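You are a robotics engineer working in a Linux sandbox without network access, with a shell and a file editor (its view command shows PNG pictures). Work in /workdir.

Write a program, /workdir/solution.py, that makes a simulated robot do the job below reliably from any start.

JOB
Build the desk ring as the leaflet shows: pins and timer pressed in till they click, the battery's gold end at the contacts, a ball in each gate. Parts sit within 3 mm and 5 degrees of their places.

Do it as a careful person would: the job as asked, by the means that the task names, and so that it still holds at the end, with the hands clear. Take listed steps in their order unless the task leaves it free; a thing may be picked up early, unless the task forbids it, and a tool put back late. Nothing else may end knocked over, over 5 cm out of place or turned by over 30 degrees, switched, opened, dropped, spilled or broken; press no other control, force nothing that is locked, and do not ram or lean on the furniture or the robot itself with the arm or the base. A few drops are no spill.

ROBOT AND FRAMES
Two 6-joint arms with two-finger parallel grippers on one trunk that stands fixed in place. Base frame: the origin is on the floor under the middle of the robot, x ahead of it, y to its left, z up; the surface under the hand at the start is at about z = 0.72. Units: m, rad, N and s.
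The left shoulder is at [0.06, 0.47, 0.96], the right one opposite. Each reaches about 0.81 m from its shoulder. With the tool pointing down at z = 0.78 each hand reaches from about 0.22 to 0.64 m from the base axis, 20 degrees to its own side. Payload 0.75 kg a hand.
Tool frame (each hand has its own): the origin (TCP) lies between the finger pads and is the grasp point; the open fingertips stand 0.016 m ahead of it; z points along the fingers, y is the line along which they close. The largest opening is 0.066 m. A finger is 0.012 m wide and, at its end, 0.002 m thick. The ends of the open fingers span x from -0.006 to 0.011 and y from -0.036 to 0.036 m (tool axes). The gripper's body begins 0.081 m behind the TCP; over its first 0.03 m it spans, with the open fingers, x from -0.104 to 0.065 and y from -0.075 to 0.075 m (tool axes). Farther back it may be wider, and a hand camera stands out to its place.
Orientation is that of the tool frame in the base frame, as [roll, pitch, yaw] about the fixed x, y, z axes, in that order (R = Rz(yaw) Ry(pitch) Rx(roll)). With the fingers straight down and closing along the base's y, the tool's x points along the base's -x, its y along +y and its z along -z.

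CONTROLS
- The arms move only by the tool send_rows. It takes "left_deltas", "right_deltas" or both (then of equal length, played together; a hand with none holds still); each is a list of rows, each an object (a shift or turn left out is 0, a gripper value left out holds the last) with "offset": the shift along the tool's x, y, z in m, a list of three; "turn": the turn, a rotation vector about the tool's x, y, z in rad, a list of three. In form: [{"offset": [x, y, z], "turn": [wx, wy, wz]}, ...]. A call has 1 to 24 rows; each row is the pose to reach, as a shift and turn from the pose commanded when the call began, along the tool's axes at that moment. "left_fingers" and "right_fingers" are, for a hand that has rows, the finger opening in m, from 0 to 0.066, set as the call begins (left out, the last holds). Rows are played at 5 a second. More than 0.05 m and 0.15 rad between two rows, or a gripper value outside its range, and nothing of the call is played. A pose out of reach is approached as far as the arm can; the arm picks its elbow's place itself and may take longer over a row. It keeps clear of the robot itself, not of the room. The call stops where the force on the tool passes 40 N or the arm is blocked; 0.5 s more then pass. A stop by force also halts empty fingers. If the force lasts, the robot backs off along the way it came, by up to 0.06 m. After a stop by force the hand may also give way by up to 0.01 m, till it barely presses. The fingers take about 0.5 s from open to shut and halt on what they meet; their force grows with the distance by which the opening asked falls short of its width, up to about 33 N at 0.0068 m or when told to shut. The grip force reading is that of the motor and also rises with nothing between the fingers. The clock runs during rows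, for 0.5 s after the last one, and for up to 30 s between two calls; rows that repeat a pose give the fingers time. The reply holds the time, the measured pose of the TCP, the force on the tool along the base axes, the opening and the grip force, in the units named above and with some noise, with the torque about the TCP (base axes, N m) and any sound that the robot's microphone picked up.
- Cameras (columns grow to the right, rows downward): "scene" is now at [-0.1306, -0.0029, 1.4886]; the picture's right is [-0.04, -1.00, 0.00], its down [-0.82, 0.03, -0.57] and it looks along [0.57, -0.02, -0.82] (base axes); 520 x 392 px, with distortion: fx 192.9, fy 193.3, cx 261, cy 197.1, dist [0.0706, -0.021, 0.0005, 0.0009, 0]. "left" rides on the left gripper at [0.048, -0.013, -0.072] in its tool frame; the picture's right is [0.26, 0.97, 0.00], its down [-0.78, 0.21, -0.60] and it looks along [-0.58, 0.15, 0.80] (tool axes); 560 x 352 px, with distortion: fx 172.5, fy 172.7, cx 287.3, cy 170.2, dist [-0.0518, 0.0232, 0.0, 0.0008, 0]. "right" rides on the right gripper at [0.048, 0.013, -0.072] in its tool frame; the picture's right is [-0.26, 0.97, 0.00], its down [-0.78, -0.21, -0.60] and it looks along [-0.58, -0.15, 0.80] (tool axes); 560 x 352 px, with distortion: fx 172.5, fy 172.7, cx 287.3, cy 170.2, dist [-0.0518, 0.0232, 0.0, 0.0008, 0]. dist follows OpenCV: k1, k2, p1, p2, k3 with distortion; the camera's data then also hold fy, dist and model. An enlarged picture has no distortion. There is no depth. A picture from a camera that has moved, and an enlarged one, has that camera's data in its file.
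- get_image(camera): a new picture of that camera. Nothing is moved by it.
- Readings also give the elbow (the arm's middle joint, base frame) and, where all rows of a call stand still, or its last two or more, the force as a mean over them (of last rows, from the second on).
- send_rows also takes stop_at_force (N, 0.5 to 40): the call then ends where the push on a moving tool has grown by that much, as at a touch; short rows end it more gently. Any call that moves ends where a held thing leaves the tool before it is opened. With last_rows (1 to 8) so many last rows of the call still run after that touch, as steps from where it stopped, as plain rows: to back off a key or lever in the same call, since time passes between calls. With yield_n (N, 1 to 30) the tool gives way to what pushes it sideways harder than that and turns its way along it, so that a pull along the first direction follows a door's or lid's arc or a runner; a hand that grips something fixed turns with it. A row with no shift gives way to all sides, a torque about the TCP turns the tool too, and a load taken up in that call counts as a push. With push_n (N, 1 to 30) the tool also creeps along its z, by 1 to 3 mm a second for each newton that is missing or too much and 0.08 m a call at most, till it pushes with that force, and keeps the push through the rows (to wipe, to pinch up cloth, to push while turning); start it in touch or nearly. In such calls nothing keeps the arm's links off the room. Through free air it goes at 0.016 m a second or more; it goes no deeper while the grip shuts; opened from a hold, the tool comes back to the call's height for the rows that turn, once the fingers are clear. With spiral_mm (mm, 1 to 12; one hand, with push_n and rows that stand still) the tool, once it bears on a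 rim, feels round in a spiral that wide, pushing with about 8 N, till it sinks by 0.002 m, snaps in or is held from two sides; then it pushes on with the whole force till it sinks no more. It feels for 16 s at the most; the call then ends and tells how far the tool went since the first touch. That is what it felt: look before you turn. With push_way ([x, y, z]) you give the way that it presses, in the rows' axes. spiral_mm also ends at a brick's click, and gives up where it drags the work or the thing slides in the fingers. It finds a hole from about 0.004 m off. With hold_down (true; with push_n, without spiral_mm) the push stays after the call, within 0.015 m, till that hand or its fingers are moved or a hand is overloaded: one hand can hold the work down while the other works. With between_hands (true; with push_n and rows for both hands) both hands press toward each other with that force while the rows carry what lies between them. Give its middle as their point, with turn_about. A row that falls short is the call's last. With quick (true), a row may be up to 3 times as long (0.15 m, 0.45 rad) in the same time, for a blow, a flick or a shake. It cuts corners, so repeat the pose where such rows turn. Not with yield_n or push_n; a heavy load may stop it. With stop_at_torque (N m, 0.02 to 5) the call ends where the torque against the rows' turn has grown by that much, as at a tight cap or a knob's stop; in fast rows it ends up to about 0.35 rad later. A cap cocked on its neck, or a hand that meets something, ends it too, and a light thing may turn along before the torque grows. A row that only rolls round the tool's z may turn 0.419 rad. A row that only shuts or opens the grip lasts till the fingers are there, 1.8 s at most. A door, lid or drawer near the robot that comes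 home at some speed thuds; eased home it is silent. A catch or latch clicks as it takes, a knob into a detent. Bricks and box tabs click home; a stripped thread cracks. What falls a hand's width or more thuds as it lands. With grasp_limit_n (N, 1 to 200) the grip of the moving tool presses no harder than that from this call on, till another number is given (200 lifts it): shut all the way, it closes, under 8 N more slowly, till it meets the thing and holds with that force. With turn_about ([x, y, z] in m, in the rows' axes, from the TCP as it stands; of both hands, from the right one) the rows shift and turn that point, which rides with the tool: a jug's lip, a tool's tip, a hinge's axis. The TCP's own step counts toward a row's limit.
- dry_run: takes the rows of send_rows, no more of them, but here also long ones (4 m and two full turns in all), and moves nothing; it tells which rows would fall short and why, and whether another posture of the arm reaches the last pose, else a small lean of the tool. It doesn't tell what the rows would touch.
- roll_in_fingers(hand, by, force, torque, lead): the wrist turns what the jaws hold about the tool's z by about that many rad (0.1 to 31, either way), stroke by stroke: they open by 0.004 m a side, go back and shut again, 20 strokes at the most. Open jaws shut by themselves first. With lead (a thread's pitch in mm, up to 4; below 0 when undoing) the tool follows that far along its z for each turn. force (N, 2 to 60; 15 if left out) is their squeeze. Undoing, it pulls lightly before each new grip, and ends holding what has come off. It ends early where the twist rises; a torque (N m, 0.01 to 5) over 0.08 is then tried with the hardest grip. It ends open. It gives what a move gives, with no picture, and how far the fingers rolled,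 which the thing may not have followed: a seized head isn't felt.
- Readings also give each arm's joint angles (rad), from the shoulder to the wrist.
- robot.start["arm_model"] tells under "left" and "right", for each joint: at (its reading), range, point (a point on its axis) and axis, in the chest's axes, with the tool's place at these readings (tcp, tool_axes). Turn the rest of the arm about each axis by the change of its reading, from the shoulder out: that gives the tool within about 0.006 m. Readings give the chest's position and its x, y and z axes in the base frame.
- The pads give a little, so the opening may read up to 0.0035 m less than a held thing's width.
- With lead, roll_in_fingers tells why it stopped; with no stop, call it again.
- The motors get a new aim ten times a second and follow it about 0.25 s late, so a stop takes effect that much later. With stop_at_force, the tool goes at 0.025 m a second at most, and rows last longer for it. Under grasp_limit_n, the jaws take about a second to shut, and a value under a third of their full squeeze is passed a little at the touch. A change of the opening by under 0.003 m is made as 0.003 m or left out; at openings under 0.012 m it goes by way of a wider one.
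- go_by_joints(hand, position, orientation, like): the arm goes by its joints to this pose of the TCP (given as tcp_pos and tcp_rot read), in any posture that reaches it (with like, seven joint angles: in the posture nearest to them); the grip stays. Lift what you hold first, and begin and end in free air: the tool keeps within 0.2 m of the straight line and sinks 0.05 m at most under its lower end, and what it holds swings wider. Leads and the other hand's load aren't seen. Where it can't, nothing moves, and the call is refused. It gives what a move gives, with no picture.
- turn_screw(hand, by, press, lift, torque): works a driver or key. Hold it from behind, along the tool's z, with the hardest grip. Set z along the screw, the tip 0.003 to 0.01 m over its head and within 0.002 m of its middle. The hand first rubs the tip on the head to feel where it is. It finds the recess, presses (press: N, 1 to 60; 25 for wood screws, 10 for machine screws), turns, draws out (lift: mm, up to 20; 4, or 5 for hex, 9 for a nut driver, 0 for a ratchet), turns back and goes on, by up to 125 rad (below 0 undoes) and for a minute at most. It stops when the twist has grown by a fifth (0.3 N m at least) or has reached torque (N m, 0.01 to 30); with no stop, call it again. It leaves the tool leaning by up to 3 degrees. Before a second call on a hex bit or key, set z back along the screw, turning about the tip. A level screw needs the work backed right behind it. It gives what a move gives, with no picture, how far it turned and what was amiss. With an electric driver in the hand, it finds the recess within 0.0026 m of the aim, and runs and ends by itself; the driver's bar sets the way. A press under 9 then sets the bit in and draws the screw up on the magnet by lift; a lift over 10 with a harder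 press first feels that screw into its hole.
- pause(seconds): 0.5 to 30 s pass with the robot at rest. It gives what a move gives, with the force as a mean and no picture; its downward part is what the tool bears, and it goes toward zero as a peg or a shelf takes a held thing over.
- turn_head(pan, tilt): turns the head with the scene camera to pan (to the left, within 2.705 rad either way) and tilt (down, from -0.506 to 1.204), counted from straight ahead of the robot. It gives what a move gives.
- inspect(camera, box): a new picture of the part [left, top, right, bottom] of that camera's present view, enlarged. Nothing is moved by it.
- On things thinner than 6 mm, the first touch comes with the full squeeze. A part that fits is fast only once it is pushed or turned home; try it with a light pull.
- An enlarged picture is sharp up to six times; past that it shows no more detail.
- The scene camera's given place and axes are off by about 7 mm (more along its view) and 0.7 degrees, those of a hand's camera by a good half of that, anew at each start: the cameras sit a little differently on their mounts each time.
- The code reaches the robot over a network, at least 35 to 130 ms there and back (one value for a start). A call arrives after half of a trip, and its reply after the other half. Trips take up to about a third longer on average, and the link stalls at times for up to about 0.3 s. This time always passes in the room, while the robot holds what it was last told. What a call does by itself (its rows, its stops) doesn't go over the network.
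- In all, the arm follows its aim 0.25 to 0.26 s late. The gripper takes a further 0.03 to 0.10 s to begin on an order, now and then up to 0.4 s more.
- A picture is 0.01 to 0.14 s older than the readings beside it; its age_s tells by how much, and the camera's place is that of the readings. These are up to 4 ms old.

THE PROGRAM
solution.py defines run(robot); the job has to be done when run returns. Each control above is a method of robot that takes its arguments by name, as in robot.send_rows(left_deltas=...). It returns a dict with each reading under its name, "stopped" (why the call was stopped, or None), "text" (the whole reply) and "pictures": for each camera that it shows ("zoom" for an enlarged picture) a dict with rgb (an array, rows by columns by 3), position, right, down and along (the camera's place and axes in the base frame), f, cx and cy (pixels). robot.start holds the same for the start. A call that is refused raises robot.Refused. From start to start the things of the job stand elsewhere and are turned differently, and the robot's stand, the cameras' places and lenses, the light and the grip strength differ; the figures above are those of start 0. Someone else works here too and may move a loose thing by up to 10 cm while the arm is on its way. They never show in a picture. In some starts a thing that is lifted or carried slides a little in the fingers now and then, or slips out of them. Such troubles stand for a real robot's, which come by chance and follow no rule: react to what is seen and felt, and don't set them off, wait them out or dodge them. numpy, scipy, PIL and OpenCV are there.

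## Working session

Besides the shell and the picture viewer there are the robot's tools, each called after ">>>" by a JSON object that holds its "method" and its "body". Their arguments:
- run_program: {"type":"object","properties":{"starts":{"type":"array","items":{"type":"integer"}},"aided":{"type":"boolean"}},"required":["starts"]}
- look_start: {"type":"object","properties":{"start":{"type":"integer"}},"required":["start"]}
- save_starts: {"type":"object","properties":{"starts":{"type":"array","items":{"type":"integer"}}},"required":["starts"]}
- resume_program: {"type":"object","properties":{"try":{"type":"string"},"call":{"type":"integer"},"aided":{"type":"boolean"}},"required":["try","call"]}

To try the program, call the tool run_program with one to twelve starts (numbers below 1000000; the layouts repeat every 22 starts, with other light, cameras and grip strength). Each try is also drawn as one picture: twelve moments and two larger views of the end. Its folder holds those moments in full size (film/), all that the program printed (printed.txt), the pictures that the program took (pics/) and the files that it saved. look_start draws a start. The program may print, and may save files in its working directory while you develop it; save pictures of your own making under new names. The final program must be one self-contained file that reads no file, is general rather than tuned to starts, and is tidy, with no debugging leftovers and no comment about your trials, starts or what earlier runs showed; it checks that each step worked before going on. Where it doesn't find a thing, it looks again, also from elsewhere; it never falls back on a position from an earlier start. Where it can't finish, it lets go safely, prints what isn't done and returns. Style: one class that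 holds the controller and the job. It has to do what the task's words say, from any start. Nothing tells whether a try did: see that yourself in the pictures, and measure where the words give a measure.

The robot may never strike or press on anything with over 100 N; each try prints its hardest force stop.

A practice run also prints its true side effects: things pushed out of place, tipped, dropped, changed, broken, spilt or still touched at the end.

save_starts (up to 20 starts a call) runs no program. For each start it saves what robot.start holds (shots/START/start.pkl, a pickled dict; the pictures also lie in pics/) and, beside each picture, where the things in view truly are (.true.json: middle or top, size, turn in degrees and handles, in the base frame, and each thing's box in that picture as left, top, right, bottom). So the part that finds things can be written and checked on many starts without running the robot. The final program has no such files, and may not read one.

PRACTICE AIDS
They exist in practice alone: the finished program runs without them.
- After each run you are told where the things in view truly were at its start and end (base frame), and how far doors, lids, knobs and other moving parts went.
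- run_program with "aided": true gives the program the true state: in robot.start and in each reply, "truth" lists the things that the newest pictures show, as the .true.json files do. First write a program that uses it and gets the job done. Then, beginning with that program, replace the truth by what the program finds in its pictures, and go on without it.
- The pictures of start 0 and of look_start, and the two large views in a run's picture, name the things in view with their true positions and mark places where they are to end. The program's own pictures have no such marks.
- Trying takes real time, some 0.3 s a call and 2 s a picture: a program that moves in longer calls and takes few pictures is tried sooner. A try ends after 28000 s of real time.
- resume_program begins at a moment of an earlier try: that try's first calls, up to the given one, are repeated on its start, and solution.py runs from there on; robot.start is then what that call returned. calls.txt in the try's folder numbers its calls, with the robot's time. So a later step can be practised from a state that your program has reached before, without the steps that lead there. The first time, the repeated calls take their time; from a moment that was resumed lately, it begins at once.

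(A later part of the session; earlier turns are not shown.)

```bash
cd /workdir; ls -R runs/003_start0; cut -c1-400 runs/003_start0/printed.txt | head -90; cat runs/003_start0/calls.txt
```

```text
runs/003_start0:
calls.txt
film
film.png
pics
printed.txt
solution.py

runs/003_start0/film:
00_0s.png
01_0s.png
02_5s.png
03_5s.png
04_5s.png
05_5s.png
06_5s.png
07_5s.png
08_5s.png
09_5s.png
10_6s.png
11_6s.png

runs/003_start0/pics:
000_left.json
000_left.png
000_right.json
000_right.png
000_scene.json
000_scene.png
005_scene.json
005_scene.png
006_zoom.json
006_zoom.png
007_zoom.json
007_zoom.png
008_zoom.json
008_zoom.png
009_zoom.json
009_zoom.png
010_zoom.json
010_zoom.png
011_zoom.json
011_zoom.png
time: 2.5
left_tcp_pos: [0.3021, 0.6196, 1.043]
left_tcp_rot: [-3.126, -0.023, 3.14]
left_contact_force: [2.0, 1.7, 0.7]
left_moment: [-0.05, 0.07, 0.03]
left_gripper_width: 0.0659
left_grasp_force: 0.2
left_joint angles: [-0.553, -0.225, 0.0, 1.873, 0.0, 1.524, -0.555]
left_elbow: [0.0521, 0.465, 1.2659]
right_tcp_pos: [0.449, -0.391, 1.043]
right_tcp_rot: [3.142, -0.014, -3.14]
right_contact_force: [0.5, -0.2, 0.0]
right_moment: [-0.02, 0.02, -0.03]
right_gripper_width: 0.0659
right_grasp_force: 0.0
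right_joint angles: [0.199, 0.136, 0.0, 1.456, 0.002, 1.564, 0.197]
right_elbow: [0.1579, -0.4502, 1.249]
chest position: [-0.0001, -0.0001, 0.9599]
chest axes: [[1.0, 0.0001, 0.0], [-0.0001, 1.0, 0.0], [0.0, 0.0, 1.0]]
head pan, tilt: [-0.038, 0.965]
time: 4.1
left_tcp_pos: [0.3017, 0.6197, 1.0427]
left_tcp_rot: [-3.126, -0.024, 3.141]
left_contact_force: [2.1, 0.7, 1.6]
left_moment: [-0.08, 0.05, -0.02]
left_gripper_width: 0.0659
left_grasp_force: 0.1
left_joint angles: [-0.555, -0.227, 0.0, 1.874, 0.0, 1.522, -0.557]
left_elbow: [0.0521, 0.465, 1.2659]
right_tcp_pos: [0.3025, -0.62, 1.0434]
right_tcp_rot: [3.129, -0.021, -3.138]
right_contact_force: [2.3, -2.4, 1.3]
right_moment: [0.06, 0.04, -0.03]
right_gripper_width: 0.0659
right_grasp_force: 0.1
right_joint angles: [-0.553, -0.225, 0.0, 1.873, -0.002, 1.52, -0.557]
right_elbow: [0.052, -0.465, 1.266]
chest position: [-0.0001, -0.0001, 0.9599]
chest axes: [[1.0, -0.0001, 0.0], [0.0001, 1.0, 0.0], [0.0, 0.0, 1.0]]
head pan, tilt: [-0.038, 0.965]
dict_keys(['stopped', 'text', 'time', 'left_tcp_pos', 'left_tcp_rot', 'left_contact_force', 'left_moment', 'left_gripper_width', 'left_grasp_force', 'left_joint angles', 'left_elbow', 'right_tcp_pos', 'right_tcp_rot', 'right_contact_force', 'right_moment', 'right_gripper_width', 'right_grasp_force', 'right_joint angles', 'right_elbow', 'chest position', 'chest axes', 'head pan, tilt', 'truth', 'pi
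time: 5.3
left_tcp_pos: [0.3013, 0.6198, 1.0427]
left_tcp_rot: [-3.126, -0.024, 3.141]
left_contact_force: [2.4, 0.8, 1.0]
left_moment: [-0.06, 0.07, 0.03]
left_gripper_width: 0.0659
left_grasp_force: 0.0
left_joint angles: [-0.555, -0.227, 0.0, 1.874, 0.0, 1.522, -0.557]
left_elbow: [0.0521, 0.465, 1.2659]
right_tcp_pos: [0.3016, -0.6202, 1.043]
right_tcp_rot: [3.129, -0.021, -3.14]
right_contact_force: [2.6, -0.6, 1.8]
right_moment: [0.05, 0.07, -0.03]
right_gripper_width: 0.0659
right_grasp_force: 0.1
right_joint angles: [-0.555, -0.227, 0.0, 1.874, -0.002, 1.518, -0.559]
right_elbow: [0.052, -0.465, 1.266]
chest position: [-0.0001, -0.0001, 0.9599]
chest axes: [[1.0, 0.0, 0.0], [0.0, 1.0, 0.0], [0.0, 0.0, 1.0]]
head pan, tilt: [0.002, 0.799]
taken
[{'name': 'ring board', 'centre': [0.513, -0.058, 0.732], 'size': [0.244, 0.244, 0.024], 'yaw': -88.0, 'tilt': 0, 'foot_top_z': [0.72, 0.744]}, {'name': 'coil block', 'centre': [0.663, -0.323, 0.743], 'size': [0.074, 0.036, 0.047], 'yaw': -24.0, 'tilt': 0, 'foot_top_z': [0.72, 0.767]}, {'name': 'gate block', 'centre': [0.507, -0.302, 0.735], 'size': [0.074, 0.042, 0.029], 'yaw': -94.0, 'tilt': 0, 
5.67 times; it has an f, cx and cy of its own {'position': array([-1.2070e-01,  1.0000e-04,  1.5021e+00]), 'right': array([ 0.0014, -1.    ,  0.    ]), 'down': array([-0.7171, -0.001 , -0.697 ]), 'along': array([ 0.697 ,  0.001 , -0.7171]), 'f': 1093.4, 'cx': 237.6, 'cy': 431.7, 'age_s': 0.094, 'rgb': (392, 520, 3)}
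11.38 times; it has an f, cx and cy of its own {'position': array([-1.2070e-01,  1.0000e-04,  1.5021e+00]), 'right': array([ 0.0014, -1.    ,  0.    ]), 'down': array([-0.7171, -0.001 , -0.697 ]), 'along': array([ 0.697 ,  0.001 , -0.7171]), 'f': 2194.4, 'cx': 469.2, 'cy': 866.5, 'age_s': 0.108, 'rgb': (392, 520, 3)}
5.63 times; it has an f, cx and cy of its own {'position': array([-1.2070e-01,  1.0000e-04,  1.5021e+00]), 'right': array([ 0.0014, -1.    ,  0.    ]), 'down': array([-0.7171, -0.001 , -0.697 ]), 'along': array([ 0.697 ,  0.001 , -0.7171]), 'f': 1086.1, 'cx': 237.8, 'cy': 96.1, 'age_s': 0.101, 'rgb': (392, 520, 3)}
5.63 times; it has an f, cx and cy of its own {'position': array([-1.2070e-01,  1.0000e-04,  1.5021e+00]), 'right': array([ 0.0014, -1.    ,  0.    ]), 'down': array([-0.7171, -0.001 , -0.697 ]), 'along': array([ 0.697 ,  0.001 , -0.7171]), 'f': 1086.1, 'cx': 680.1, 'cy': 151.6, 'age_s': 0.114, 'rgb': (392, 520, 3)}
5.64 times; it has an f, cx and cy of its own {'position': array([-1.2070e-01,  1.0000e-04,  1.5021e+00]), 'right': array([ 0.0014, -1.    ,  0.    ]), 'down': array([-0.7171, -0.001 , -0.697 ]), 'along': array([ 0.697 ,  0.001 , -0.7171]), 'f': 1087.3, 'cx': -203.0, 'cy': 151.7, 'age_s': 0.104, 'rgb': (392, 520, 3)}
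5.67 times; it has an f, cx and cy of its own {'position': array([-1.2070e-01,  1.0000e-04,  1.5021e+00]), 'right': array([ 0.0014, -1.    ,  0.    ]), 'down': array([-0.7171, -0.001 , -0.697 ]), 'along': array([ 0.697 ,  0.001 , -0.7171]), 'f': 1093.4, 'cx': -205.0, 'cy': -15.7, 'age_s': 0.118, 'rgb': (392, 520, 3)}
1 2.5 s go_by_joints
2 4.1 s go_by_joints
3 5.3 s turn_head
4 5.4 s get_image
5 5.5 s inspect
6 5.5 s inspect
7 5.8 s inspect
8 5.9 s inspect
9 6.0 s inspect
10 6.0 s inspect
```

View /workdir/runs/003_start0/film.png

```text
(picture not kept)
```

```bash
cd /workdir; cat > mont.py <<'E'
import sys
from PIL import Image, ImageDraw
def mont(files,out,cols=2,scale=1.0,label=True):
    ims=[Image.open(f).convert('RGB') for f in files]
    w=max(i.width for i in ims);h=max(i.height for i in ims)
    w=int(w*scale);h=int(h*scale)
    rows=(len(ims)+cols-1)//cols
    M=Image.new('RGB',(w*cols,h*rows))
    for k,i in enumerate(ims):
        i=i.resize((int(i.width*scale),int(i.height*scale)),Image.LANCZOS)
        if label: ImageDraw.Draw(i).text((3,3),files[k].split('/')[-1],fill=(255,0,0))
        M.paste(i,((k%cols)*w,(k//cols)*h))
    M.save(out)
if __name__=='__main__':
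    mont(sys.argv[4:],sys.argv[1],int(sys.argv[2]),float(sys.argv[3]))
E
mkdir -p tmp; python3 mont.py tmp/m.png 2 1.5 runs/003_start0/pics/00[6789]_zoom.png runs/003_start0/pics/01[01]_zoom.png
```

```text
(no output)
```

View /workdir/tmp/m.png

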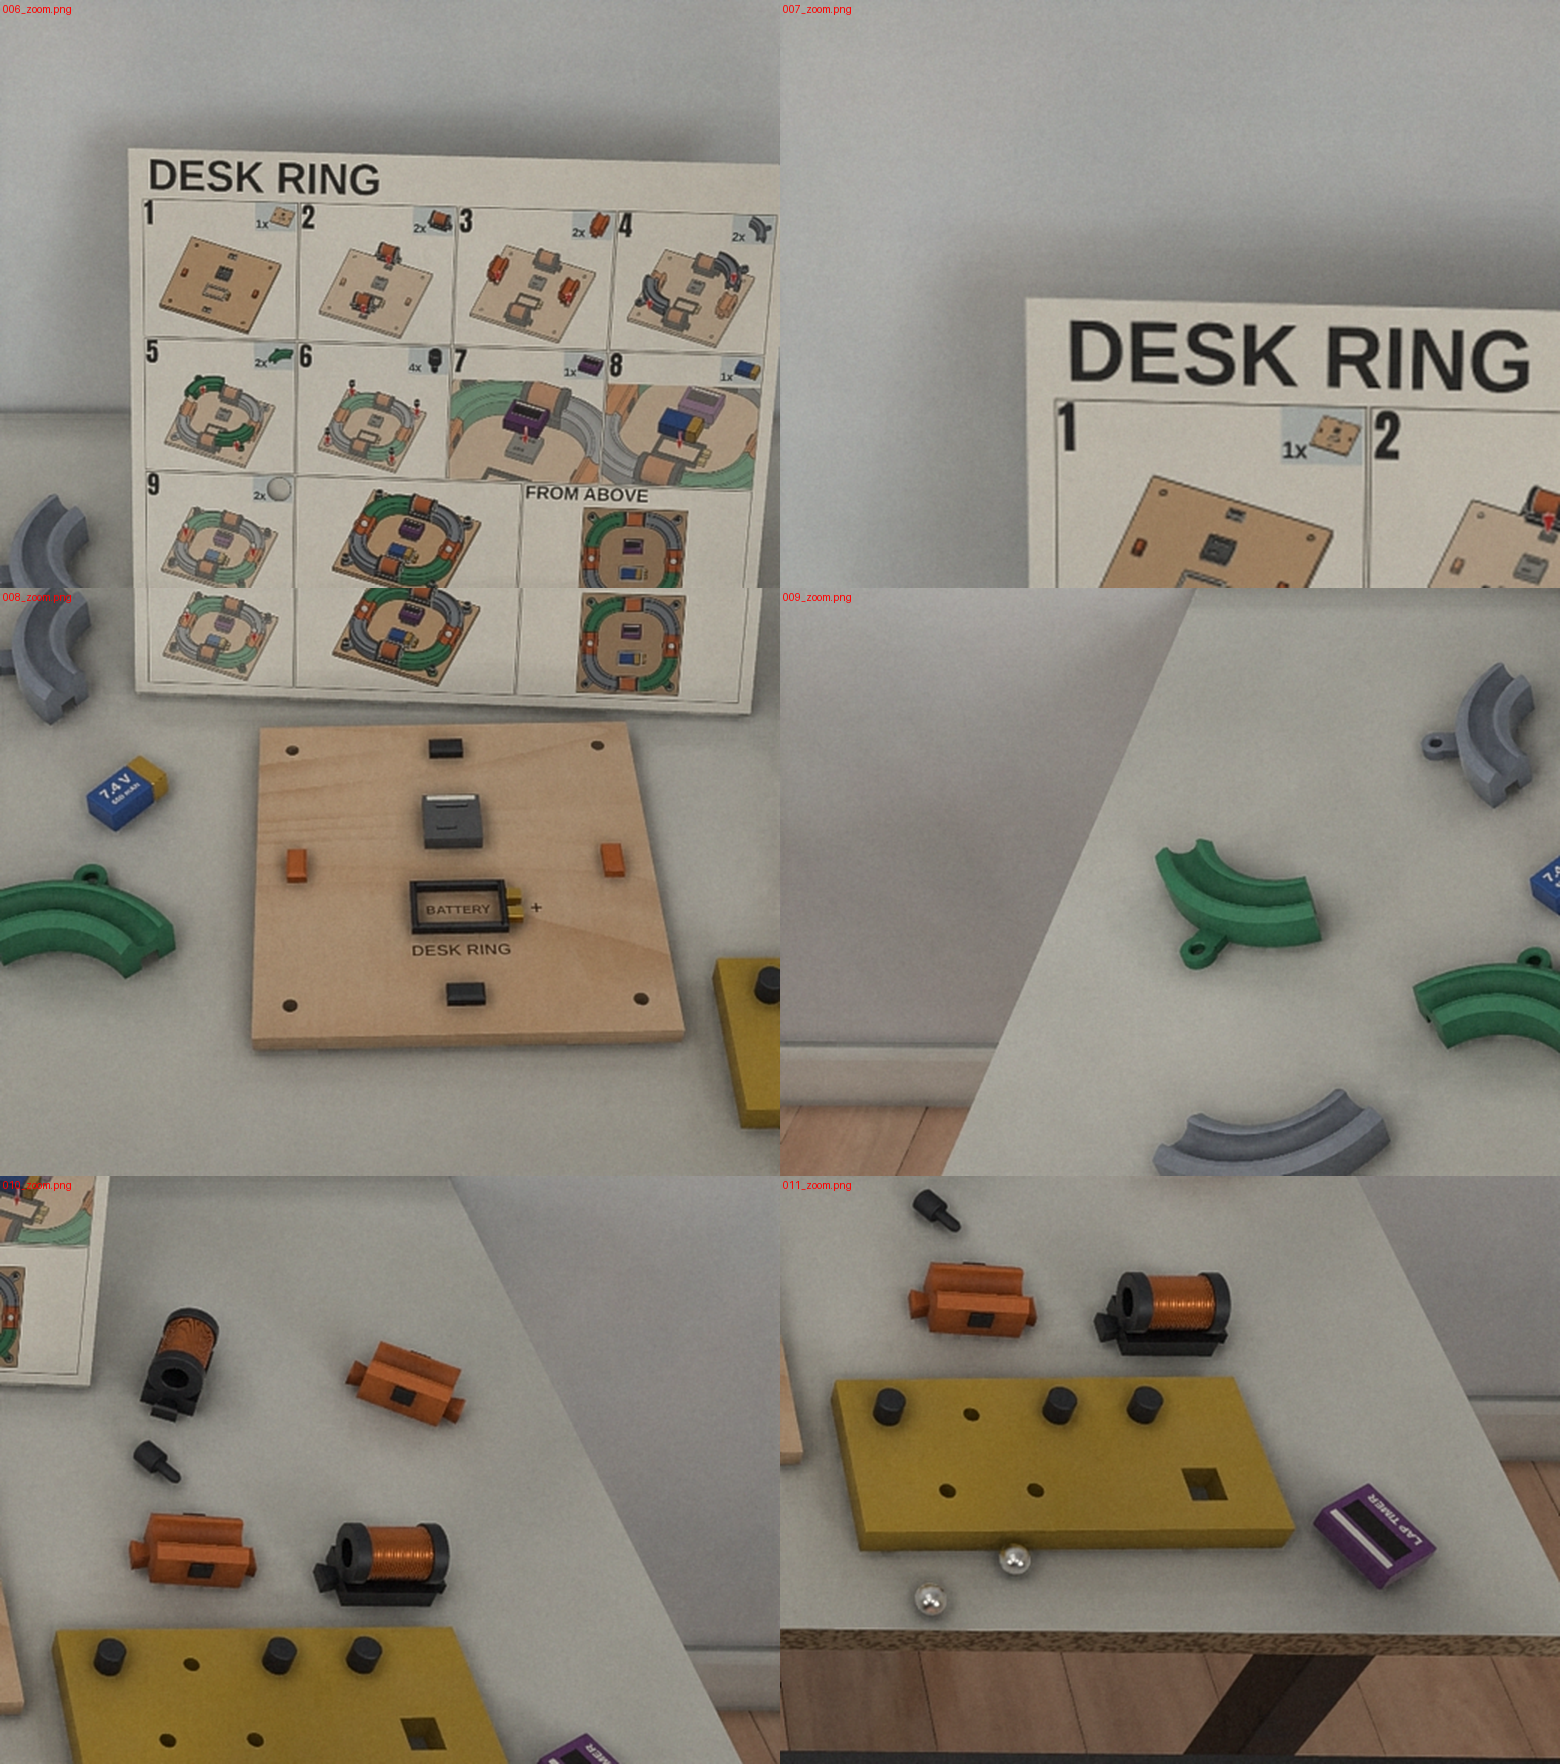

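```bash
cd /workdir; cat > solution.py <<'E'
import numpy as np, os, sys
from scipy.spatial.transform import Rotation as Rot

def proj(pic, P):
    d=np.array(P)-pic['position']
    v=np.array([d@pic['right'],d@pic['down'],d@pic['along']])
    x,y=v[0]/v[2],v[1]/v[2]
    k1,k2,p1,p2,k3=pic['dist']
    r2=x*x+y*y; s=1+k1*r2+k2*r2*r2
    return pic['cx']+pic['f']*(x*s+2*p1*x*y+p2*(r2+2*x*x)), pic['cy']+pic['fy']*(y*s+p1*(r2+2*y*y)+2*p2*x*y)

def run(robot):
    print(os.getcwd(), os.listdir('.'), os.path.exists('/workdir/mont.py'), os.cpu_count(), sys.version)
    r = robot.go_by_joints(hand="right", position=[0.3,-0.62,1.05], orientation=[np.pi,0,np.pi])
    def look(hand,P,w):
        r=robot.get_image(camera=hand)
        pic=r['pictures'][hand]
        for p in P:
            u,v=proj(pic,p)
            h=w*352/560
            robot.inspect(camera=hand, box=[int(u-w/2),int(v-h/2),int(u+w/2),int(v+h/2)])
    # leaflet
    r = robot.go_by_joints(hand="left", position=[0.5,0.0,1.0], orientation=[np.pi,0.5,np.pi])
    print(r['text'])
    r=robot.get_image(camera='left')
    r = robot.go_by_joints(hand="left", position=[0.55,-0.05,0.9], orientation=[np.pi,-0.0,np.pi])
    print(r['text'])
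    r=robot.get_image(camera='left')
    r = robot.go_by_joints(hand="left", position=[0.5,-0.058,0.82], orientation=[np.pi,0,np.pi])
    print(r['text'])
    look('left',[[0.55,-0.058,0.735],[0.48,-0.058,0.735],[0.41,-0.058,0.735]],140)
    r=robot.get_image(camera='scene')
    r = robot.go_by_joints(hand="left", position=[0.3,0.62,1.05], orientation=[np.pi,0,np.pi])
    r=robot.turn_head(pan=0,tilt=0.8)
    for box in ([235,135,305,175],[235,160,305,200]):
        r = robot.inspect(camera="scene", box=box)
E
```

```text
(no output)
```

>>> {"method": "run_program", "body": {"starts": [0]}}

```text
start 0: the program crashed; ended at 2 s after 2 calls; force stops 0; side effects: none; picture: runs/004_start0/film.png
truly, at the start (base frame, m): ring board middle [0.513, -0.058, 0.732], turned -88.0 degrees; coil block middle [0.663, -0.323, 0.743], turned -24.0 degrees; gate block middle [0.507, -0.302, 0.735], turned -94.0 degrees; coil block middle [0.492, -0.413, 0.743], turned -90.0 degrees; gate block middle [0.652, -0.475, 0.735], turned 59.0 degrees; grey ring curve middle [0.354, 0.29, 0.734], turned 103.0 degrees; green ring curve middle [0.479, 0.17, 0.734], turned -97.0 degrees; grey ring curve middle [0.705, 0.232, 0.734], turned 6.0 degrees; green ring curve middle [0.541, 0.366, 0.734], turned 66.0 degrees; runner ball middle [0.332, -0.289, 0.728], turned 8.0 degrees; battery pack middle [0.576, 0.151, 0.729], turned -41.0 degrees; ring pin middle [0.416, -0.233, 0.74], turned -89.0 degrees; ring pin middle [0.581, -0.296, 0.728], turned -145.0 degrees; ring pin middle [0.418, -0.329, 0.74], turned -89.0 degrees; ring pin middle [0.419, -0.377, 0.74], turned -89.0 degrees; lap timer middle [0.344, -0.482, 0.731], turned 28.0 degrees
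truly, at the end (base frame, m): ring board middle [0.513, -0.058, 0.732], turned -88.0 degrees; coil block middle [0.663, -0.323, 0.743], turned -24.0 degrees; gate block middle [0.507, -0.302, 0.735], turned -94.0 degrees; coil block middle [0.492, -0.413, 0.743], turned -90.0 degrees; gate block middle [0.652, -0.475, 0.735], turned 59.0 degrees; grey ring curve middle [0.354, 0.29, 0.734], turned 103.0 degrees; green ring curve middle [0.479, 0.17, 0.734], turned -97.0 degrees; grey ring curve middle [0.705, 0.232, 0.734], turned 6.0 degrees; green ring curve middle [0.541, 0.366, 0.734], turned 66.0 degrees; runner ball middle [0.308, -0.24, 0.728], turned 101.0 degrees; runner ball middle [0.332, -0.289, 0.728], turned 8.0 degrees; battery pack middle [0.576, 0.151, 0.729], turned -41.0 degrees; ring pin middle [0.416, -0.233, 0.74], turned -89.0 degrees; ring pin middle [0.418, -0.329, 0.74], turned -89.0 degrees; ring pin middle [0.419, -0.377, 0.74], turned -89.0 degrees; lap timer middle [0.344, -0.482, 0.731], turned 28.0 degrees
/workdir/runs/004_start0 ['.link', 'solution.py', 'printed.txt', 'pics'] True 2 3.13.15 (main, Aug  5 2026, 12:25:43) [GCC 15.3.0]
Traceback (most recent call last):
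  File "solution.py", line 23, in run
    r = robot.go_by_joints(hand="left", position=[0.5,0.0,1.0], orientation=[np.pi,0.5,np.pi])
Refused: it found no way there; nothing moved
```

```bash
cd /workdir; cat > dev.py <<'E'
import numpy as np, json, cv2, time
from scipy.spatial.transform import Rotation as Rot
def rotv(v): return Rot.from_rotvec(v).as_matrix()
def logR(R): return Rot.from_matrix(R).as_rotvec()
def rpy(a): return Rot.from_euler('xyz',a).as_matrix()
def to_rpy(R): return Rot.from_matrix(R).as_euler('xyz')
def Rz(a): return rotv([0,0,a])
def Ry(a): return rotv([0,a,0])
def Rx(a): return rotv([a,0,0])
def T(R=None,p=None):
    M=np.eye(4)
    if R is not None: M[:3,:3]=R
    if p is not None: M[:3,3]=p
    return M
def inv(M): return T(M[:3,:3].T,-M[:3,:3].T@M[:3,3])
DOWN=np.diag([-1.,1,-1])
def tool(p,yaw=0,tilt=0,roll=0):
    "yaw: heading of the side that the camera looks to; tilt: fingers lean along heading"
    return T(Rz(yaw)@Ry(-tilt)@Rx(roll)@DOWN,p)
def proj(pic, P):
    d=np.array(P)-pic['position']
    v=np.array([d@pic['right'],d@pic['down'],d@pic['along']])
    x,y=v[0]/v[2],v[1]/v[2]
    k1,k2,p1,p2,k3=pic.get('dist',[0]*5)
    r2=x*x+y*y; s=1+k1*r2+k2*r2*r2
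    return pic['cx']+pic['f']*(x*s+2*p1*x*y+p2*(r2+2*x*x)), pic['cy']+pic.get('fy',pic['f'])*(y*s+p1*(r2+2*y*y)+2*p2*x*y)
class Bot:
    def __init__(s,robot):
        s.r=robot; s.last=robot.start; s.cmd={h:s.meas(h) for h in('left','right')}
        s.n=0
    def meas(s,h): return T(rpy(s.last[h+'_tcp_rot']),s.last[h+'_tcp_pos'])
    def call(s,name,**k):
        t=time.time()
        r=getattr(s.r,name)(**k); s.n+=1
        if 'left_tcp_pos' in r: s.last=r
        s.dt=time.time()-t
        return r
    def joints(s,h,M,**k):
        r=s.call('go_by_joints',hand=h,position=M[:3,3].tolist(),orientation=to_rpy(M[:3,:3]).tolist(),**k); s.cmd[h]=M.copy(); return r
    def move(s,h,M,step=0.03,turn=0.12,hold=0,fingers=None,**k):
        while True:
            D=inv(s.cmd[h])@M; d=D[:3,3]; w=logR(D[:3,:3])
            n=max(1,int(np.ceil(max(np.linalg.norm(d)/step,np.linalg.norm(w)/turn))))
            m=min(n,24-hold)
            rows=[{'offset':(d*i/n).tolist(),'turn':(w*i/n).tolist()} for i in range(1,m+1)]
            if m==n: rows+=[rows[-1]]*hold
            a={h+'_deltas':rows}
            if fingers is not None: a[h+'_fingers']=fingers
            r=s.call('send_rows',**a,**k)
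            if r['stopped']:
                s.cmd[h]=s.meas(h); return r
            s.cmd[h]=s.cmd[h]@T(rotv(w*m/n),d*m/n)
            if m==n: return r
    def show(s,h,tag=''):
        r=s.last; M=s.meas(h); C=s.cmd[h]
        print(f"[{s.n}] {tag} t={r['time']} dt={s.dt:.1f} pos={np.round(M[:3,3],4)} err={np.round((M[:3,3]-C[:3,3])*1e3,1)} rot={np.round(np.degrees(logR(M[:3,:3]@C[:3,:3].T)),1)} F={r[h+'_contact_force']} w={r[h+'_gripper_width']} g={r[h+'_grasp_force']} stop={r['stopped']} pics={list(r.get('pictures',{}))}")
    def zoom(s,cam,pic,P,w):
        u,v=proj(pic,P); H,W=pic['rgb'].shape[:2]; h=w*H/W
        u=np.clip(u,w/2,W-w/2); v=np.clip(v,h/2,H-h/2)
        return s.call('inspect',camera=cam,box=[int(u-w/2),int(v-h/2),int(u+w/2),int(v+h/2)])
    def pic(s,cam): return s.call('get_image',camera=cam)['pictures'][cam]
E
python3 - <<'E'
import json, numpy as np
for s in range(20):
    seen={}
    for c in ['scene','left','right']:
        d=json.load(open(f'/workdir/shots/{s}/pics/000_{c}.true.json'))
        for t in d['things']: seen[(t['name'],tuple(t['centre']))]=t
    o=[]
    for k in sorted(seen):
        t=seen[k]; c=np.array(t['centre'])
        dl=np.hypot(c[0]-.06,c[1]-.47); dr=np.hypot(c[0]-.06,c[1]+.47)
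        nm={'battery pack':'B','coil block':'C','gate block':'G','green ring curve':'gn','grey ring curve':'gy','lap timer':'T','ring board':'BOARD','ring pin':'p','runner ball':'o'}[t['name']]
        if nm=='BOARD': o.insert(0,f"{c[0]:.2f},{c[1]:+.2f},{t['yaw']:.0f} L{dl:.2f} R{dr:.2f} |")
        else: o.append(f"{nm}{'L' if dl<dr else 'R'}{min(dl,dr)*100:.0f}"+(f"t{t['tilt']}" if t['tilt'] else '')+(f"z{c[2]}" if nm=='T' else ''))
    print(s,' '.join(o))
E
```

```text
0 0.51,-0.06,-88 L0.70 R0.61 | BL61 CR44 CR62 GR48 GR59 gnL52 gnL49 gyL34 gyL69 TR28z0.731 pR43 pR38 pR37 pR55t90 oR33
1 0.56,+0.10,-83 L0.62 R0.76 | BL33 CR68 CR65 GR62 GR56 gnL51 gnL56 gyL40 gyL61 pR50 pR55t90 pR59t90 pR54t90 oR46 oR51
2 0.57,+0.11,-84 L0.62 R0.78 | BL49 CR69 CR69 GR61 GR55 gnL51 gnL56 gyL35 gyL71 pL55t90 pR50 pR53 pR58t90 oR51 oR41
3 0.48,+0.05,-90 L0.59 R0.67 | BL31 CR63 CR65 GR52 GR60 gnL46 gnL54 gyL36 gyL56 pR46 pR44t90 pR52t90 pR48t90 oR36 oR40
4 0.45,+0.11,-89 L0.53 R0.70 | BL23 CR48 CR65 GR47 GR56 gnL41 gnL43 gyL31 gyL60 pR42 pR46 pR54t90 pR53t90 oR40 oR50
5 0.51,-0.07,-92 L0.70 R0.61 | BL43 CR56 CR64 GR44 GR50 gnL39 gnL53 gyL46 gyL62 pR43 pR38 pR40 pR37 oR31 oR40
6 0.52,-0.06,-87 L0.70 R0.61 | BL29 CR55 CR62 GR50 GR59 gnL43 gnL54 gyL45 gyL63 pR39 pR41 pR43 pR43t90 oR32 oR29
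7 0.45,+0.00,-90 L0.61 R0.61 | BL42 CR29 CR51 GR47 GR59 gnL42 gnL42 gyL34 gyL57 pR39 pR42t90 pR47t90 pR38t90 oR36 oR34
8 0.41,-0.08,0 L0.65 R0.52 | BL30 CR54 CR61 GR47 GR50 gnL41 gnL51 gyL43 gyL60 pR37t90 pR42t90 pR41t90 pR49t90 oR32 oR31
9 0.56,+0.00,-93 L0.69 R0.69 | BL55 CR51 CR72 GR62 GR61 gnL53 gnL62 gyL42 gyL65 pR43 pR47 pR53t90 pR51t90 oR36 oR42
10 0.55,-0.01,-88 L0.69 R0.67 | BL37 CR54 CR65 GR57 GR71 gnL55 gnL50 gyL43 gyL65 TR33z0.731 pR46 pR48 pR42t90 oR46 oR43
11 0.54,+0.11,-89 L0.60 R0.75 | BL51 CR64 CR72 GR55 GR61 gnL50 gnL63 gyL40 gyL61 pR50 pR53 pR62t90 pR48t90 oR40 oR47
12 0.44,-0.10,-7 L0.69 R0.53 | BL35 CR50 CR50 GR42 GR53 gnL51 gnL44 gyL45 gyL59 pR34 pR37t90 pR39t90 pR43t90 oR29 oR26
13 0.45,-0.10,-90 L0.69 R0.53 | BL28 CR39 CR44 GR49 GR58 gnL36 gnL55 gyL42 gyL54 pR31 pR34 pR37t90 pR43t90 oR24 oR32
14 0.46,+0.01,-88 L0.60 R0.62 | BL26 CR40 CR68 GR49 GR47 gnL44 gnL47 gyL35 gyL54 TR25t25z0.736 pR43t90 pR36 pR39 pR42t90 oR41
15 0.45,-0.04,-88 L0.64 R0.59 | BL31 CR50 CR62 GR40 GR54 gnL48 gnL49 gyL35 gyL58 TR26z0.731 pR35 pR33 pR32 pR31 oR26
16 0.49,+0.00,-90 L0.64 R0.64 | BL35 CR52 CR63 GR46 GR56 gnL35 gnL58 gyL48 gyL59 pR32t90 pR41 pR43 pR46 oR35 oR37
17 0.50,-0.04,-87 L0.67 R0.62 | BL53 CR54 CR73 GR64 GR69 gnL39 gnL54 gyL44 gyL66 pR43 pR45 pR46t90 pR57t90 oR39 oR35
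18 0.46,+0.01,5 L0.61 R0.62 | BL29 CR58 CR56 GR45 GR56 gnL45 gnL40 gyL35 gyL55 pR42 pR45 pR39 pR35t90 oR26 oR32
19 0.54,-0.01,-86 L0.67 R0.66 | BL48 CR63 CR65 GR50 GR54 gnL54 gnL59 gyL43 gyL36 pR47 pR43 pR45 pR53t90 oR45 oR39
```

```bash
cd /workdir; python3 - <<'E'
import pickle, numpy as np
from PIL import Image, ImageDraw
M=Image.new('RGB',(4*400,5*240))
for s in range(20):
    d=pickle.load(open(f'shots/{s}/start.pkl','rb'))
    import dev
    p=d['pictures']['scene']
    u,v=dev.proj(p,[0.5,0,0.74])
    im=Image.fromarray(p['rgb']).crop((int(u-133),int(v-90),int(u+134),int(v+70))).resize((400,240),Image.LANCZOS)
    ImageDraw.Draw(im).text((3,3),str(s),fill=(255,0,0))
    M.paste(im,((s%4)*400,(s//4)*240))
M.save('tmp/m.png')
E
```

```text
(no output)
```

View /workdir/tmp/m.png

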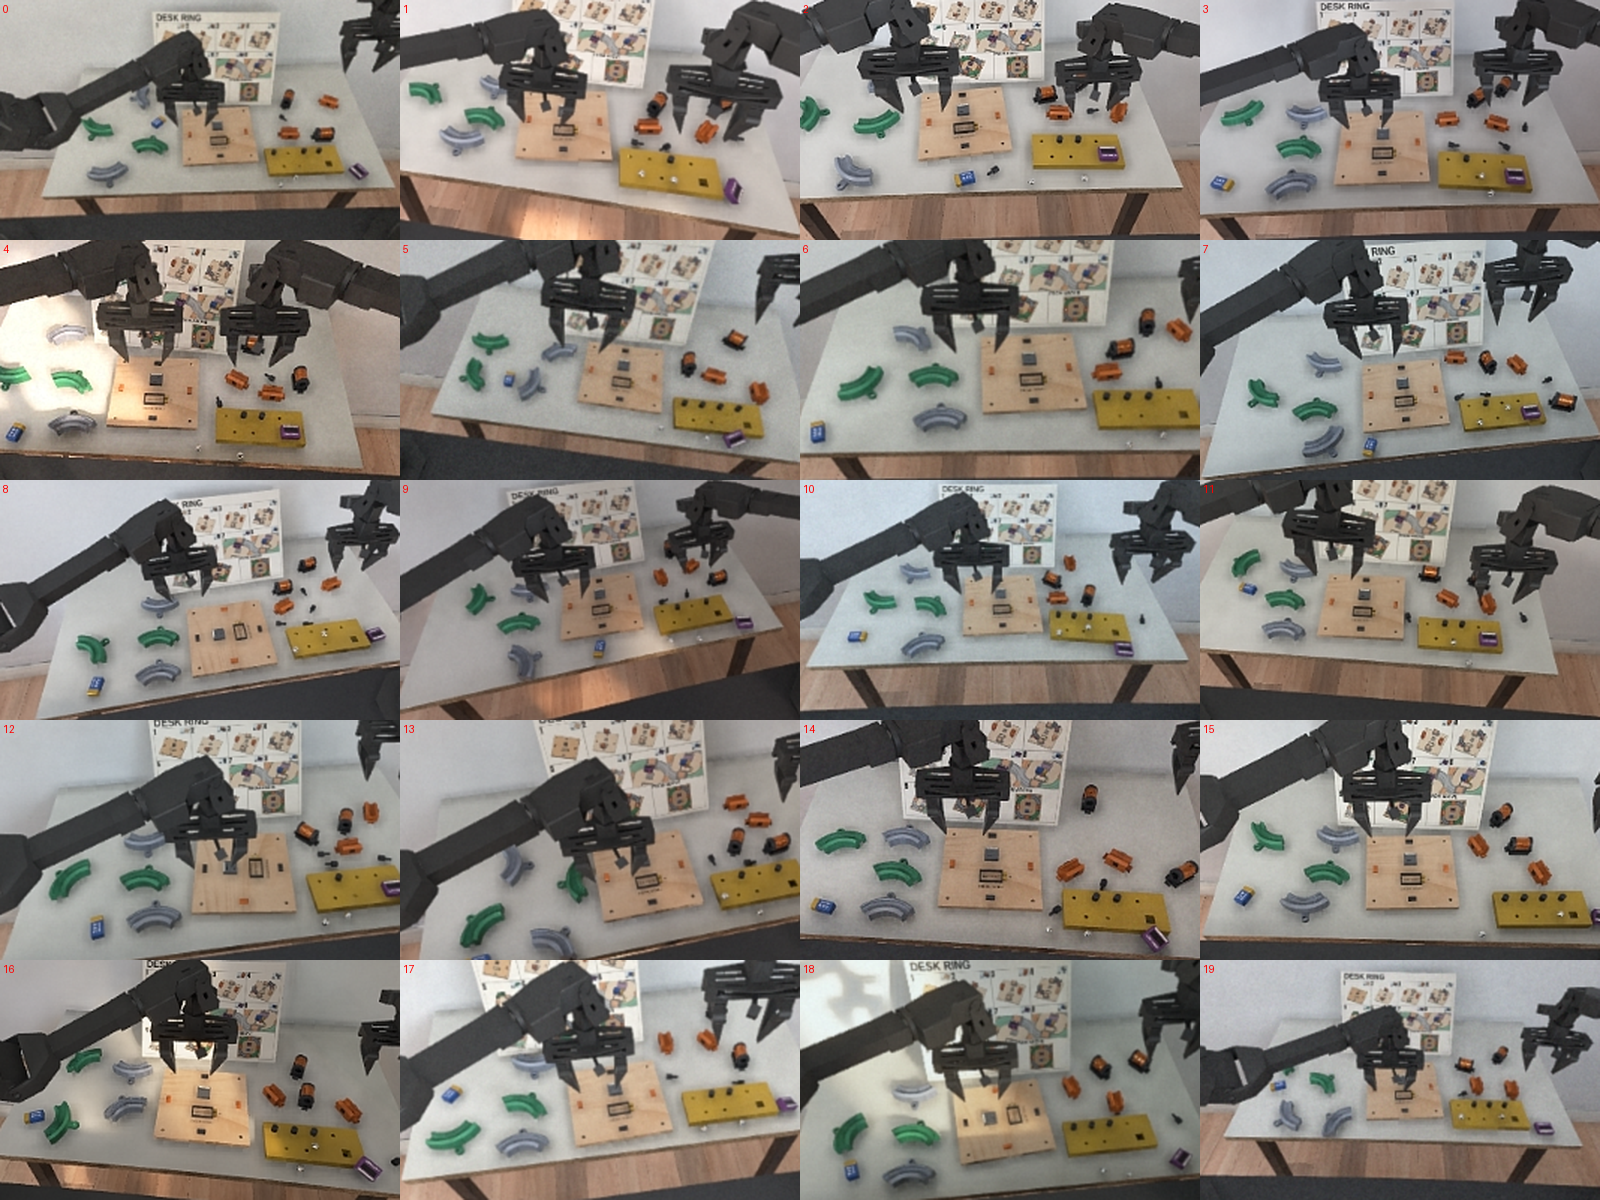

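```bash
cd /workdir; cat > solution.py <<'E'
import sys; sys.path.insert(0,'/workdir')
from dev import *
def run(robot):
    b=Bot(robot)
    b.joints('left',tool([0.3,0.62,1.05])); b.show('left')
    b.joints('right',tool([0.5,-0.15,0.92],yaw=0.3,tilt=0.3)); b.show('right')
    p=b.pic('right'); print(b.dt)
    b.move('right',tool([0.58,-0.1,0.9],yaw=0.2,tilt=0.7)); b.show('right')
    p=b.pic('right')
    for P in ([0.72,0.03,0.85],[0.72,-0.07,0.85],[0.72,-0.17,0.85],[0.69,0.03,0.77],[0.69,-0.07,0.77],[0.69,-0.17,0.77]):
        b.zoom('right',p,P,130); print(b.dt)
    b.move('right',tool([0.52,-0.058,0.80],yaw=0.0,tilt=0.2)); b.show('right')
    p=b.pic('right')
    for P in ([0.55,-0.058,0.735],[0.48,-0.058,0.735],[0.41,-0.058,0.735]):
        b.zoom('right',p,P,160)
E
```

```text
(no output)
```

>>> {"method": "run_program", "body": {"starts": [0], "aided": true}}

```text
start 0: the program ran to its end; ended at 8 s after 16 calls; force stops 0; side effects: none; picture: runs/005_start0/film.png
truly, at the start (base frame, m): ring board middle [0.513, -0.058, 0.732], turned -88.0 degrees; coil block middle [0.663, -0.323, 0.743], turned -24.0 degrees; gate block middle [0.507, -0.302, 0.735], turned -94.0 degrees; coil block middle [0.492, -0.413, 0.743], turned -90.0 degrees; gate block middle [0.652, -0.475, 0.735], turned 59.0 degrees; grey ring curve middle [0.354, 0.29, 0.734], turned 103.0 degrees; green ring curve middle [0.479, 0.17, 0.734], turned -97.0 degrees; grey ring curve middle [0.705, 0.232, 0.734], turned 6.0 degrees; green ring curve middle [0.541, 0.366, 0.734], turned 66.0 degrees; runner ball middle [0.332, -0.289, 0.728], turned 8.0 degrees; battery pack middle [0.576, 0.151, 0.729], turned -41.0 degrees; ring pin middle [0.416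, -0.233, 0.74], turned -89.0 degrees; ring pin middle [0.581, -0.296, 0.728], turned -145.0 degrees; ring pin middle [0.418, -0.329, 0.74], turned -89.0 degrees; ring pin middle [0.419, -0.377, 0.74], turned -89.0 degrees; lap timer middle [0.344, -0.482, 0.731], turned 28.0 degrees
truly, at the end (base frame, m): ring board middle [0.513, -0.058, 0.732], turned -88.0 degrees; coil block middle [0.663, -0.323, 0.743], turned -24.0 degrees; gate block middle [0.507, -0.302, 0.735], turned -94.0 degrees; coil block middle [0.492, -0.413, 0.743], turned -90.0 degrees; gate block middle [0.652, -0.475, 0.735], turned 59.0 degrees; grey ring curve middle [0.354, 0.29, 0.734], turned 103.0 degrees; green ring curve middle [0.479, 0.17, 0.734], turned -97.0 degrees; grey ring curve middle [0.705, 0.232, 0.734], turned 6.0 degrees; green ring curve middle [0.541, 0.366, 0.734], turned 66.0 degrees; runner ball middle [0.332, -0.289, 0.728], turned 8.0 degrees; battery pack middle [0.576, 0.151, 0.729], turned -41.0 degrees; ring pin middle [0.416, -0.233, 0.74], turned -89.0 degrees; ring pin middle [0.581, -0.296, 0.728], turned -145.0 degrees; ring pin middle [0.418, -0.329, 0.74], turned -89.0 degrees; ring pin middle [0.419, -0.377, 0.74], turned -89.0 degrees; lap timer middle [0.344, -0.482, 0.731], turned 28.0 degrees
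[1]  t=2.5 dt=1.9 pos=[0.3026 0.6198 1.0433] err=[ 2.6 -0.2 -6.7] rot=[-1.   1.4 -0.2] F=[2.1, 1.8, 0.7] w=0.0659 g=0.2 stop=None pics=[]
[2]  t=3.9 dt=1.0 pos=[ 0.4965 -0.1544  0.912 ] err=[-3.5 -4.4 -8. ] rot=[-0.6  1.4 -0.1] F=[-3.1, -3.5, -0.8] w=0.0659 g=0.0 stop=None pics=[]
1.2498540878295898
[4]  t=5.4 dt=1.2 pos=[ 0.5774 -0.1043  0.8895] err=[ -2.6  -4.3 -10.5] rot=[-0.8  1.3 -0.4] F=[-2.9, -3.6, 1.2] w=0.0659 g=0.0 stop=None pics=[]
0.8158292770385742
0.5885818004608154
0.5581226348876953
0.5443036556243896
0.5410583019256592
0.46335887908935547
[12]  t=7.8 dt=1.3 pos=[ 0.5185 -0.0618  0.7913] err=[-1.5 -3.8 -8.7] rot=[-0.8  0.6 -0.1] F=[-5.0, -4.5, 0.6] w=0.0659 g=0.0 stop=None pics=[]
```

```bash
cd /workdir; ls runs/005_start0/pics/*.png; python3 mont.py tmp/m.png 3 1.0 $(ls runs/005_start0/pics/*.png | tail -n +4)
```

```text
runs/005_start0/pics/000_left.png
runs/005_start0/pics/000_right.png
runs/005_start0/pics/000_scene.png
runs/005_start0/pics/003_right.png
runs/005_start0/pics/006_right.png
runs/005_start0/pics/007_zoom.png
runs/005_start0/pics/008_zoom.png
runs/005_start0/pics/009_zoom.png
runs/005_start0/pics/010_zoom.png
runs/005_start0/pics/011_zoom.png
runs/005_start0/pics/012_zoom.png
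runs/005_start0/pics/014_right.png
runs/005_start0/pics/015_zoom.png
runs/005_start0/pics/016_zoom.png
runs/005_start0/pics/017_zoom.png
```

View /workdir/tmp/m.png

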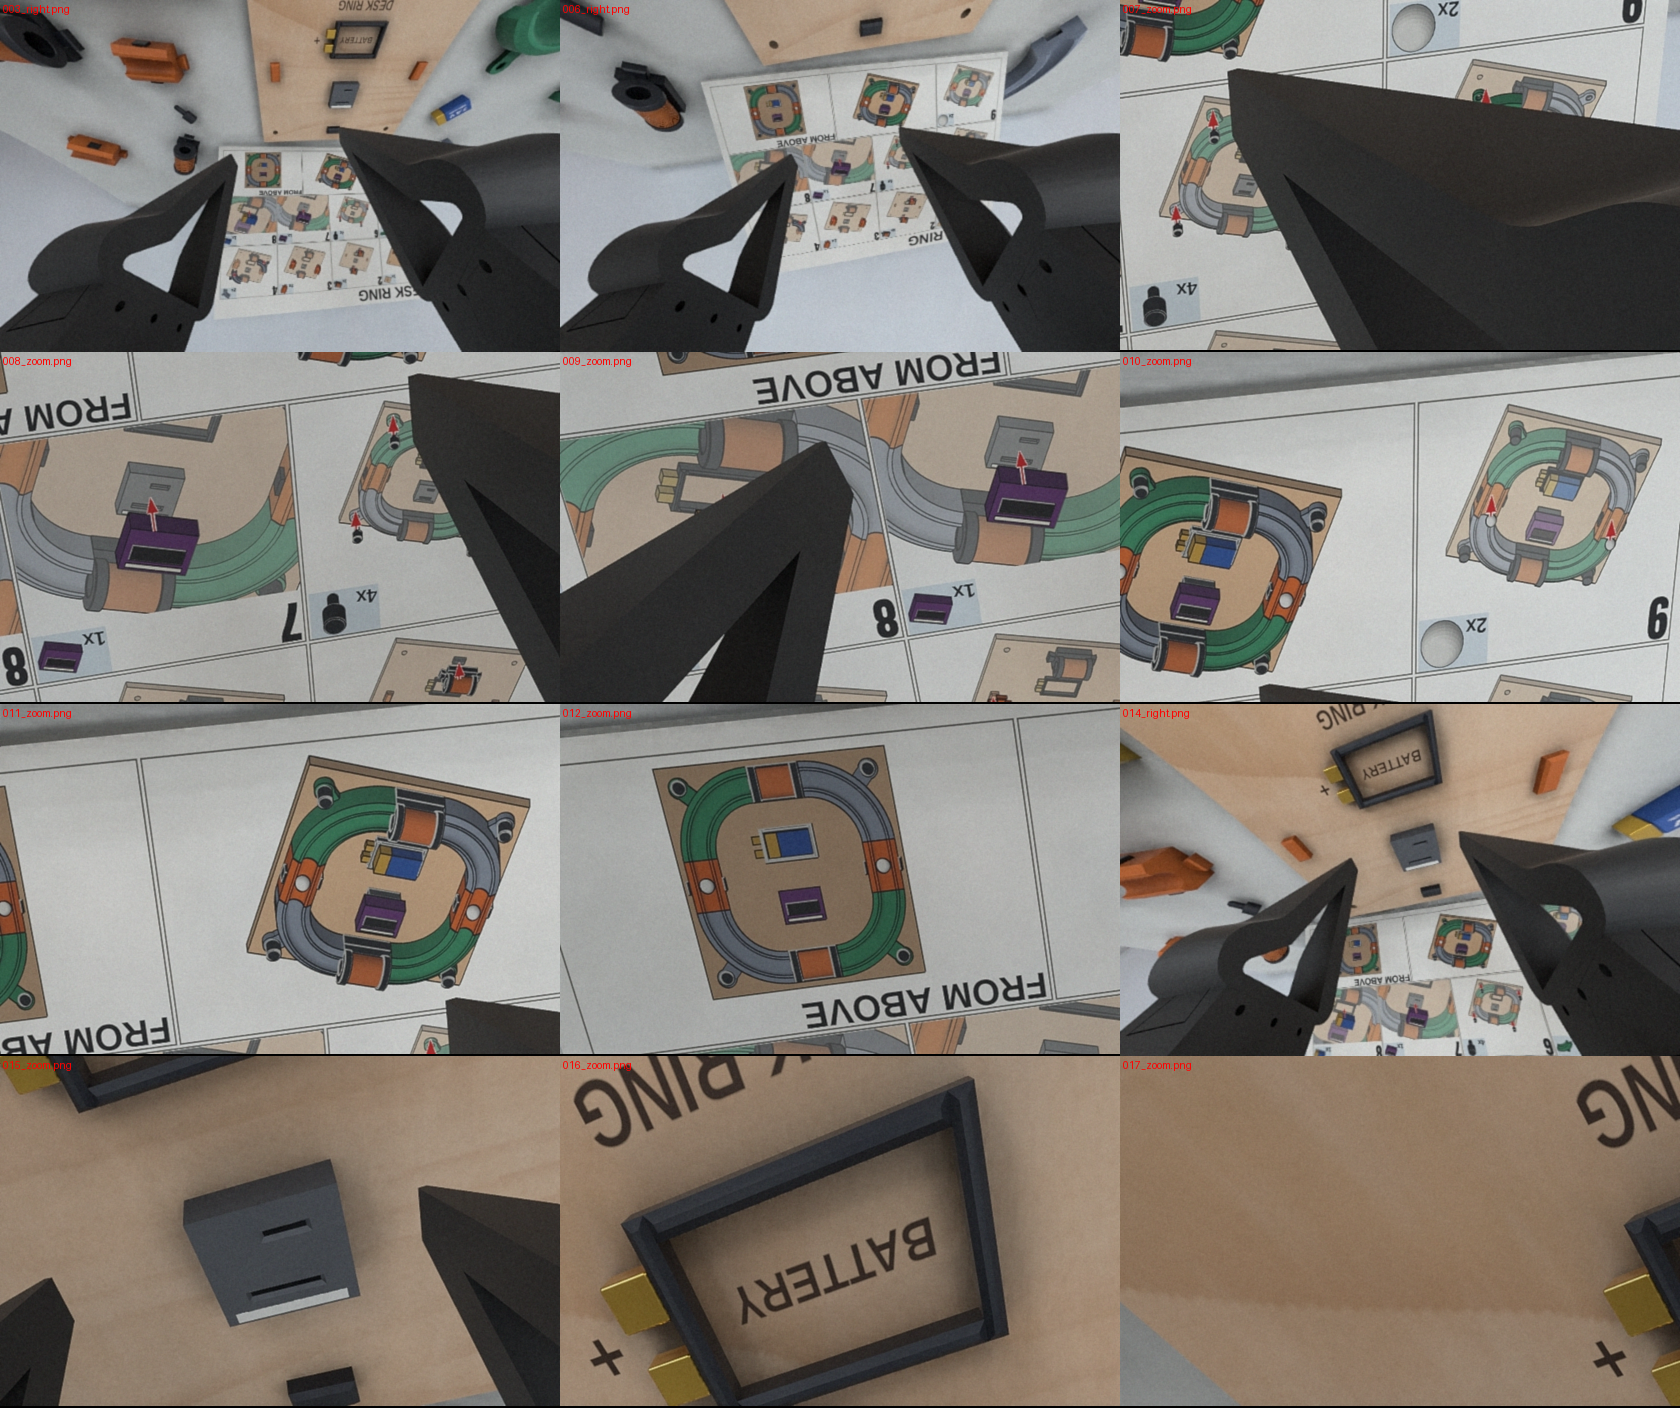

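```bash
cd /workdir; cat >> dev.py <<'E'
CAMP={'left':np.array([0.048,-0.013,-0.072]),'right':np.array([0.048,0.013,-0.072])}
def view_pose(h,P,yaw,elev,dist,off=0.30):
    "tool pose so that P lies at dist from the camera, seen at elev from vertical, 'off' rad from the tool axis"
    R=tool([0,0,0],yaw,elev-off)[:3,:3]
    d=Rz(yaw)@np.array([np.sin(elev),0,-np.cos(elev)])
    return T(R,np.array(P)-d*dist-R@CAMP[h])
E
cat > solution.py <<'E'
import sys; sys.path.insert(0,'/workdir')
from dev import *
def run(robot):
    b=Bot(robot)
    b.joints('left',tool([0.35,0.4,0.95])); 
    b.joints('right',tool([0.4,-0.3,0.92]))
    def views(h,name,P,size,vs,dist=0.17):
        for yaw,el in vs:
            M=view_pose(h,P,np.radians(yaw),np.radians(el),dist)
            M[2,3]+=0.008
            b.move(h,M); b.show(h,name)
            p=b.pic(h)
            b.zoom(h,p,P,max(100,size/dist*172*2.3))
    views('right','gate',[0.507,-0.302,0.735],0.08,[(0,5),(0,40),(70,40),(-70,40)])
    views('right','coil',[0.492,-0.413,0.743],0.08,[(-70,40),(0,5),(0,40),(70,40)])
    views('right','timer',[0.344,-0.482,0.731],0.06,[(28,5),(28,45),(-62,40)])
    views('right','tray',[0.38,-0.33,0.74],0.2,[(0,10),(70,30)],0.25)
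    views('right','pin',[0.581,-0.296,0.728],0.04,[(0,20),(50,20)])
    views('right','board',[0.513,-0.058,0.732],0.2,[(0,15),(45,20),(90,20)],0.25)
    b.joints('right',tool([0.3,-0.62,1.05]))
    views('left','curve',[0.479,0.17,0.734],0.12,[(0,5),(0,40),(-60,40),(-120,30)],0.18)
    views('left','curve2',[0.354,0.29,0.734],0.12,[(0,5),(0,45),(-60,45),(60,40)],0.18)
    views('left','bat',[0.576,0.151,0.729],0.05,[(0,15),(-60,40)])
E
```

```text
(no output)
```

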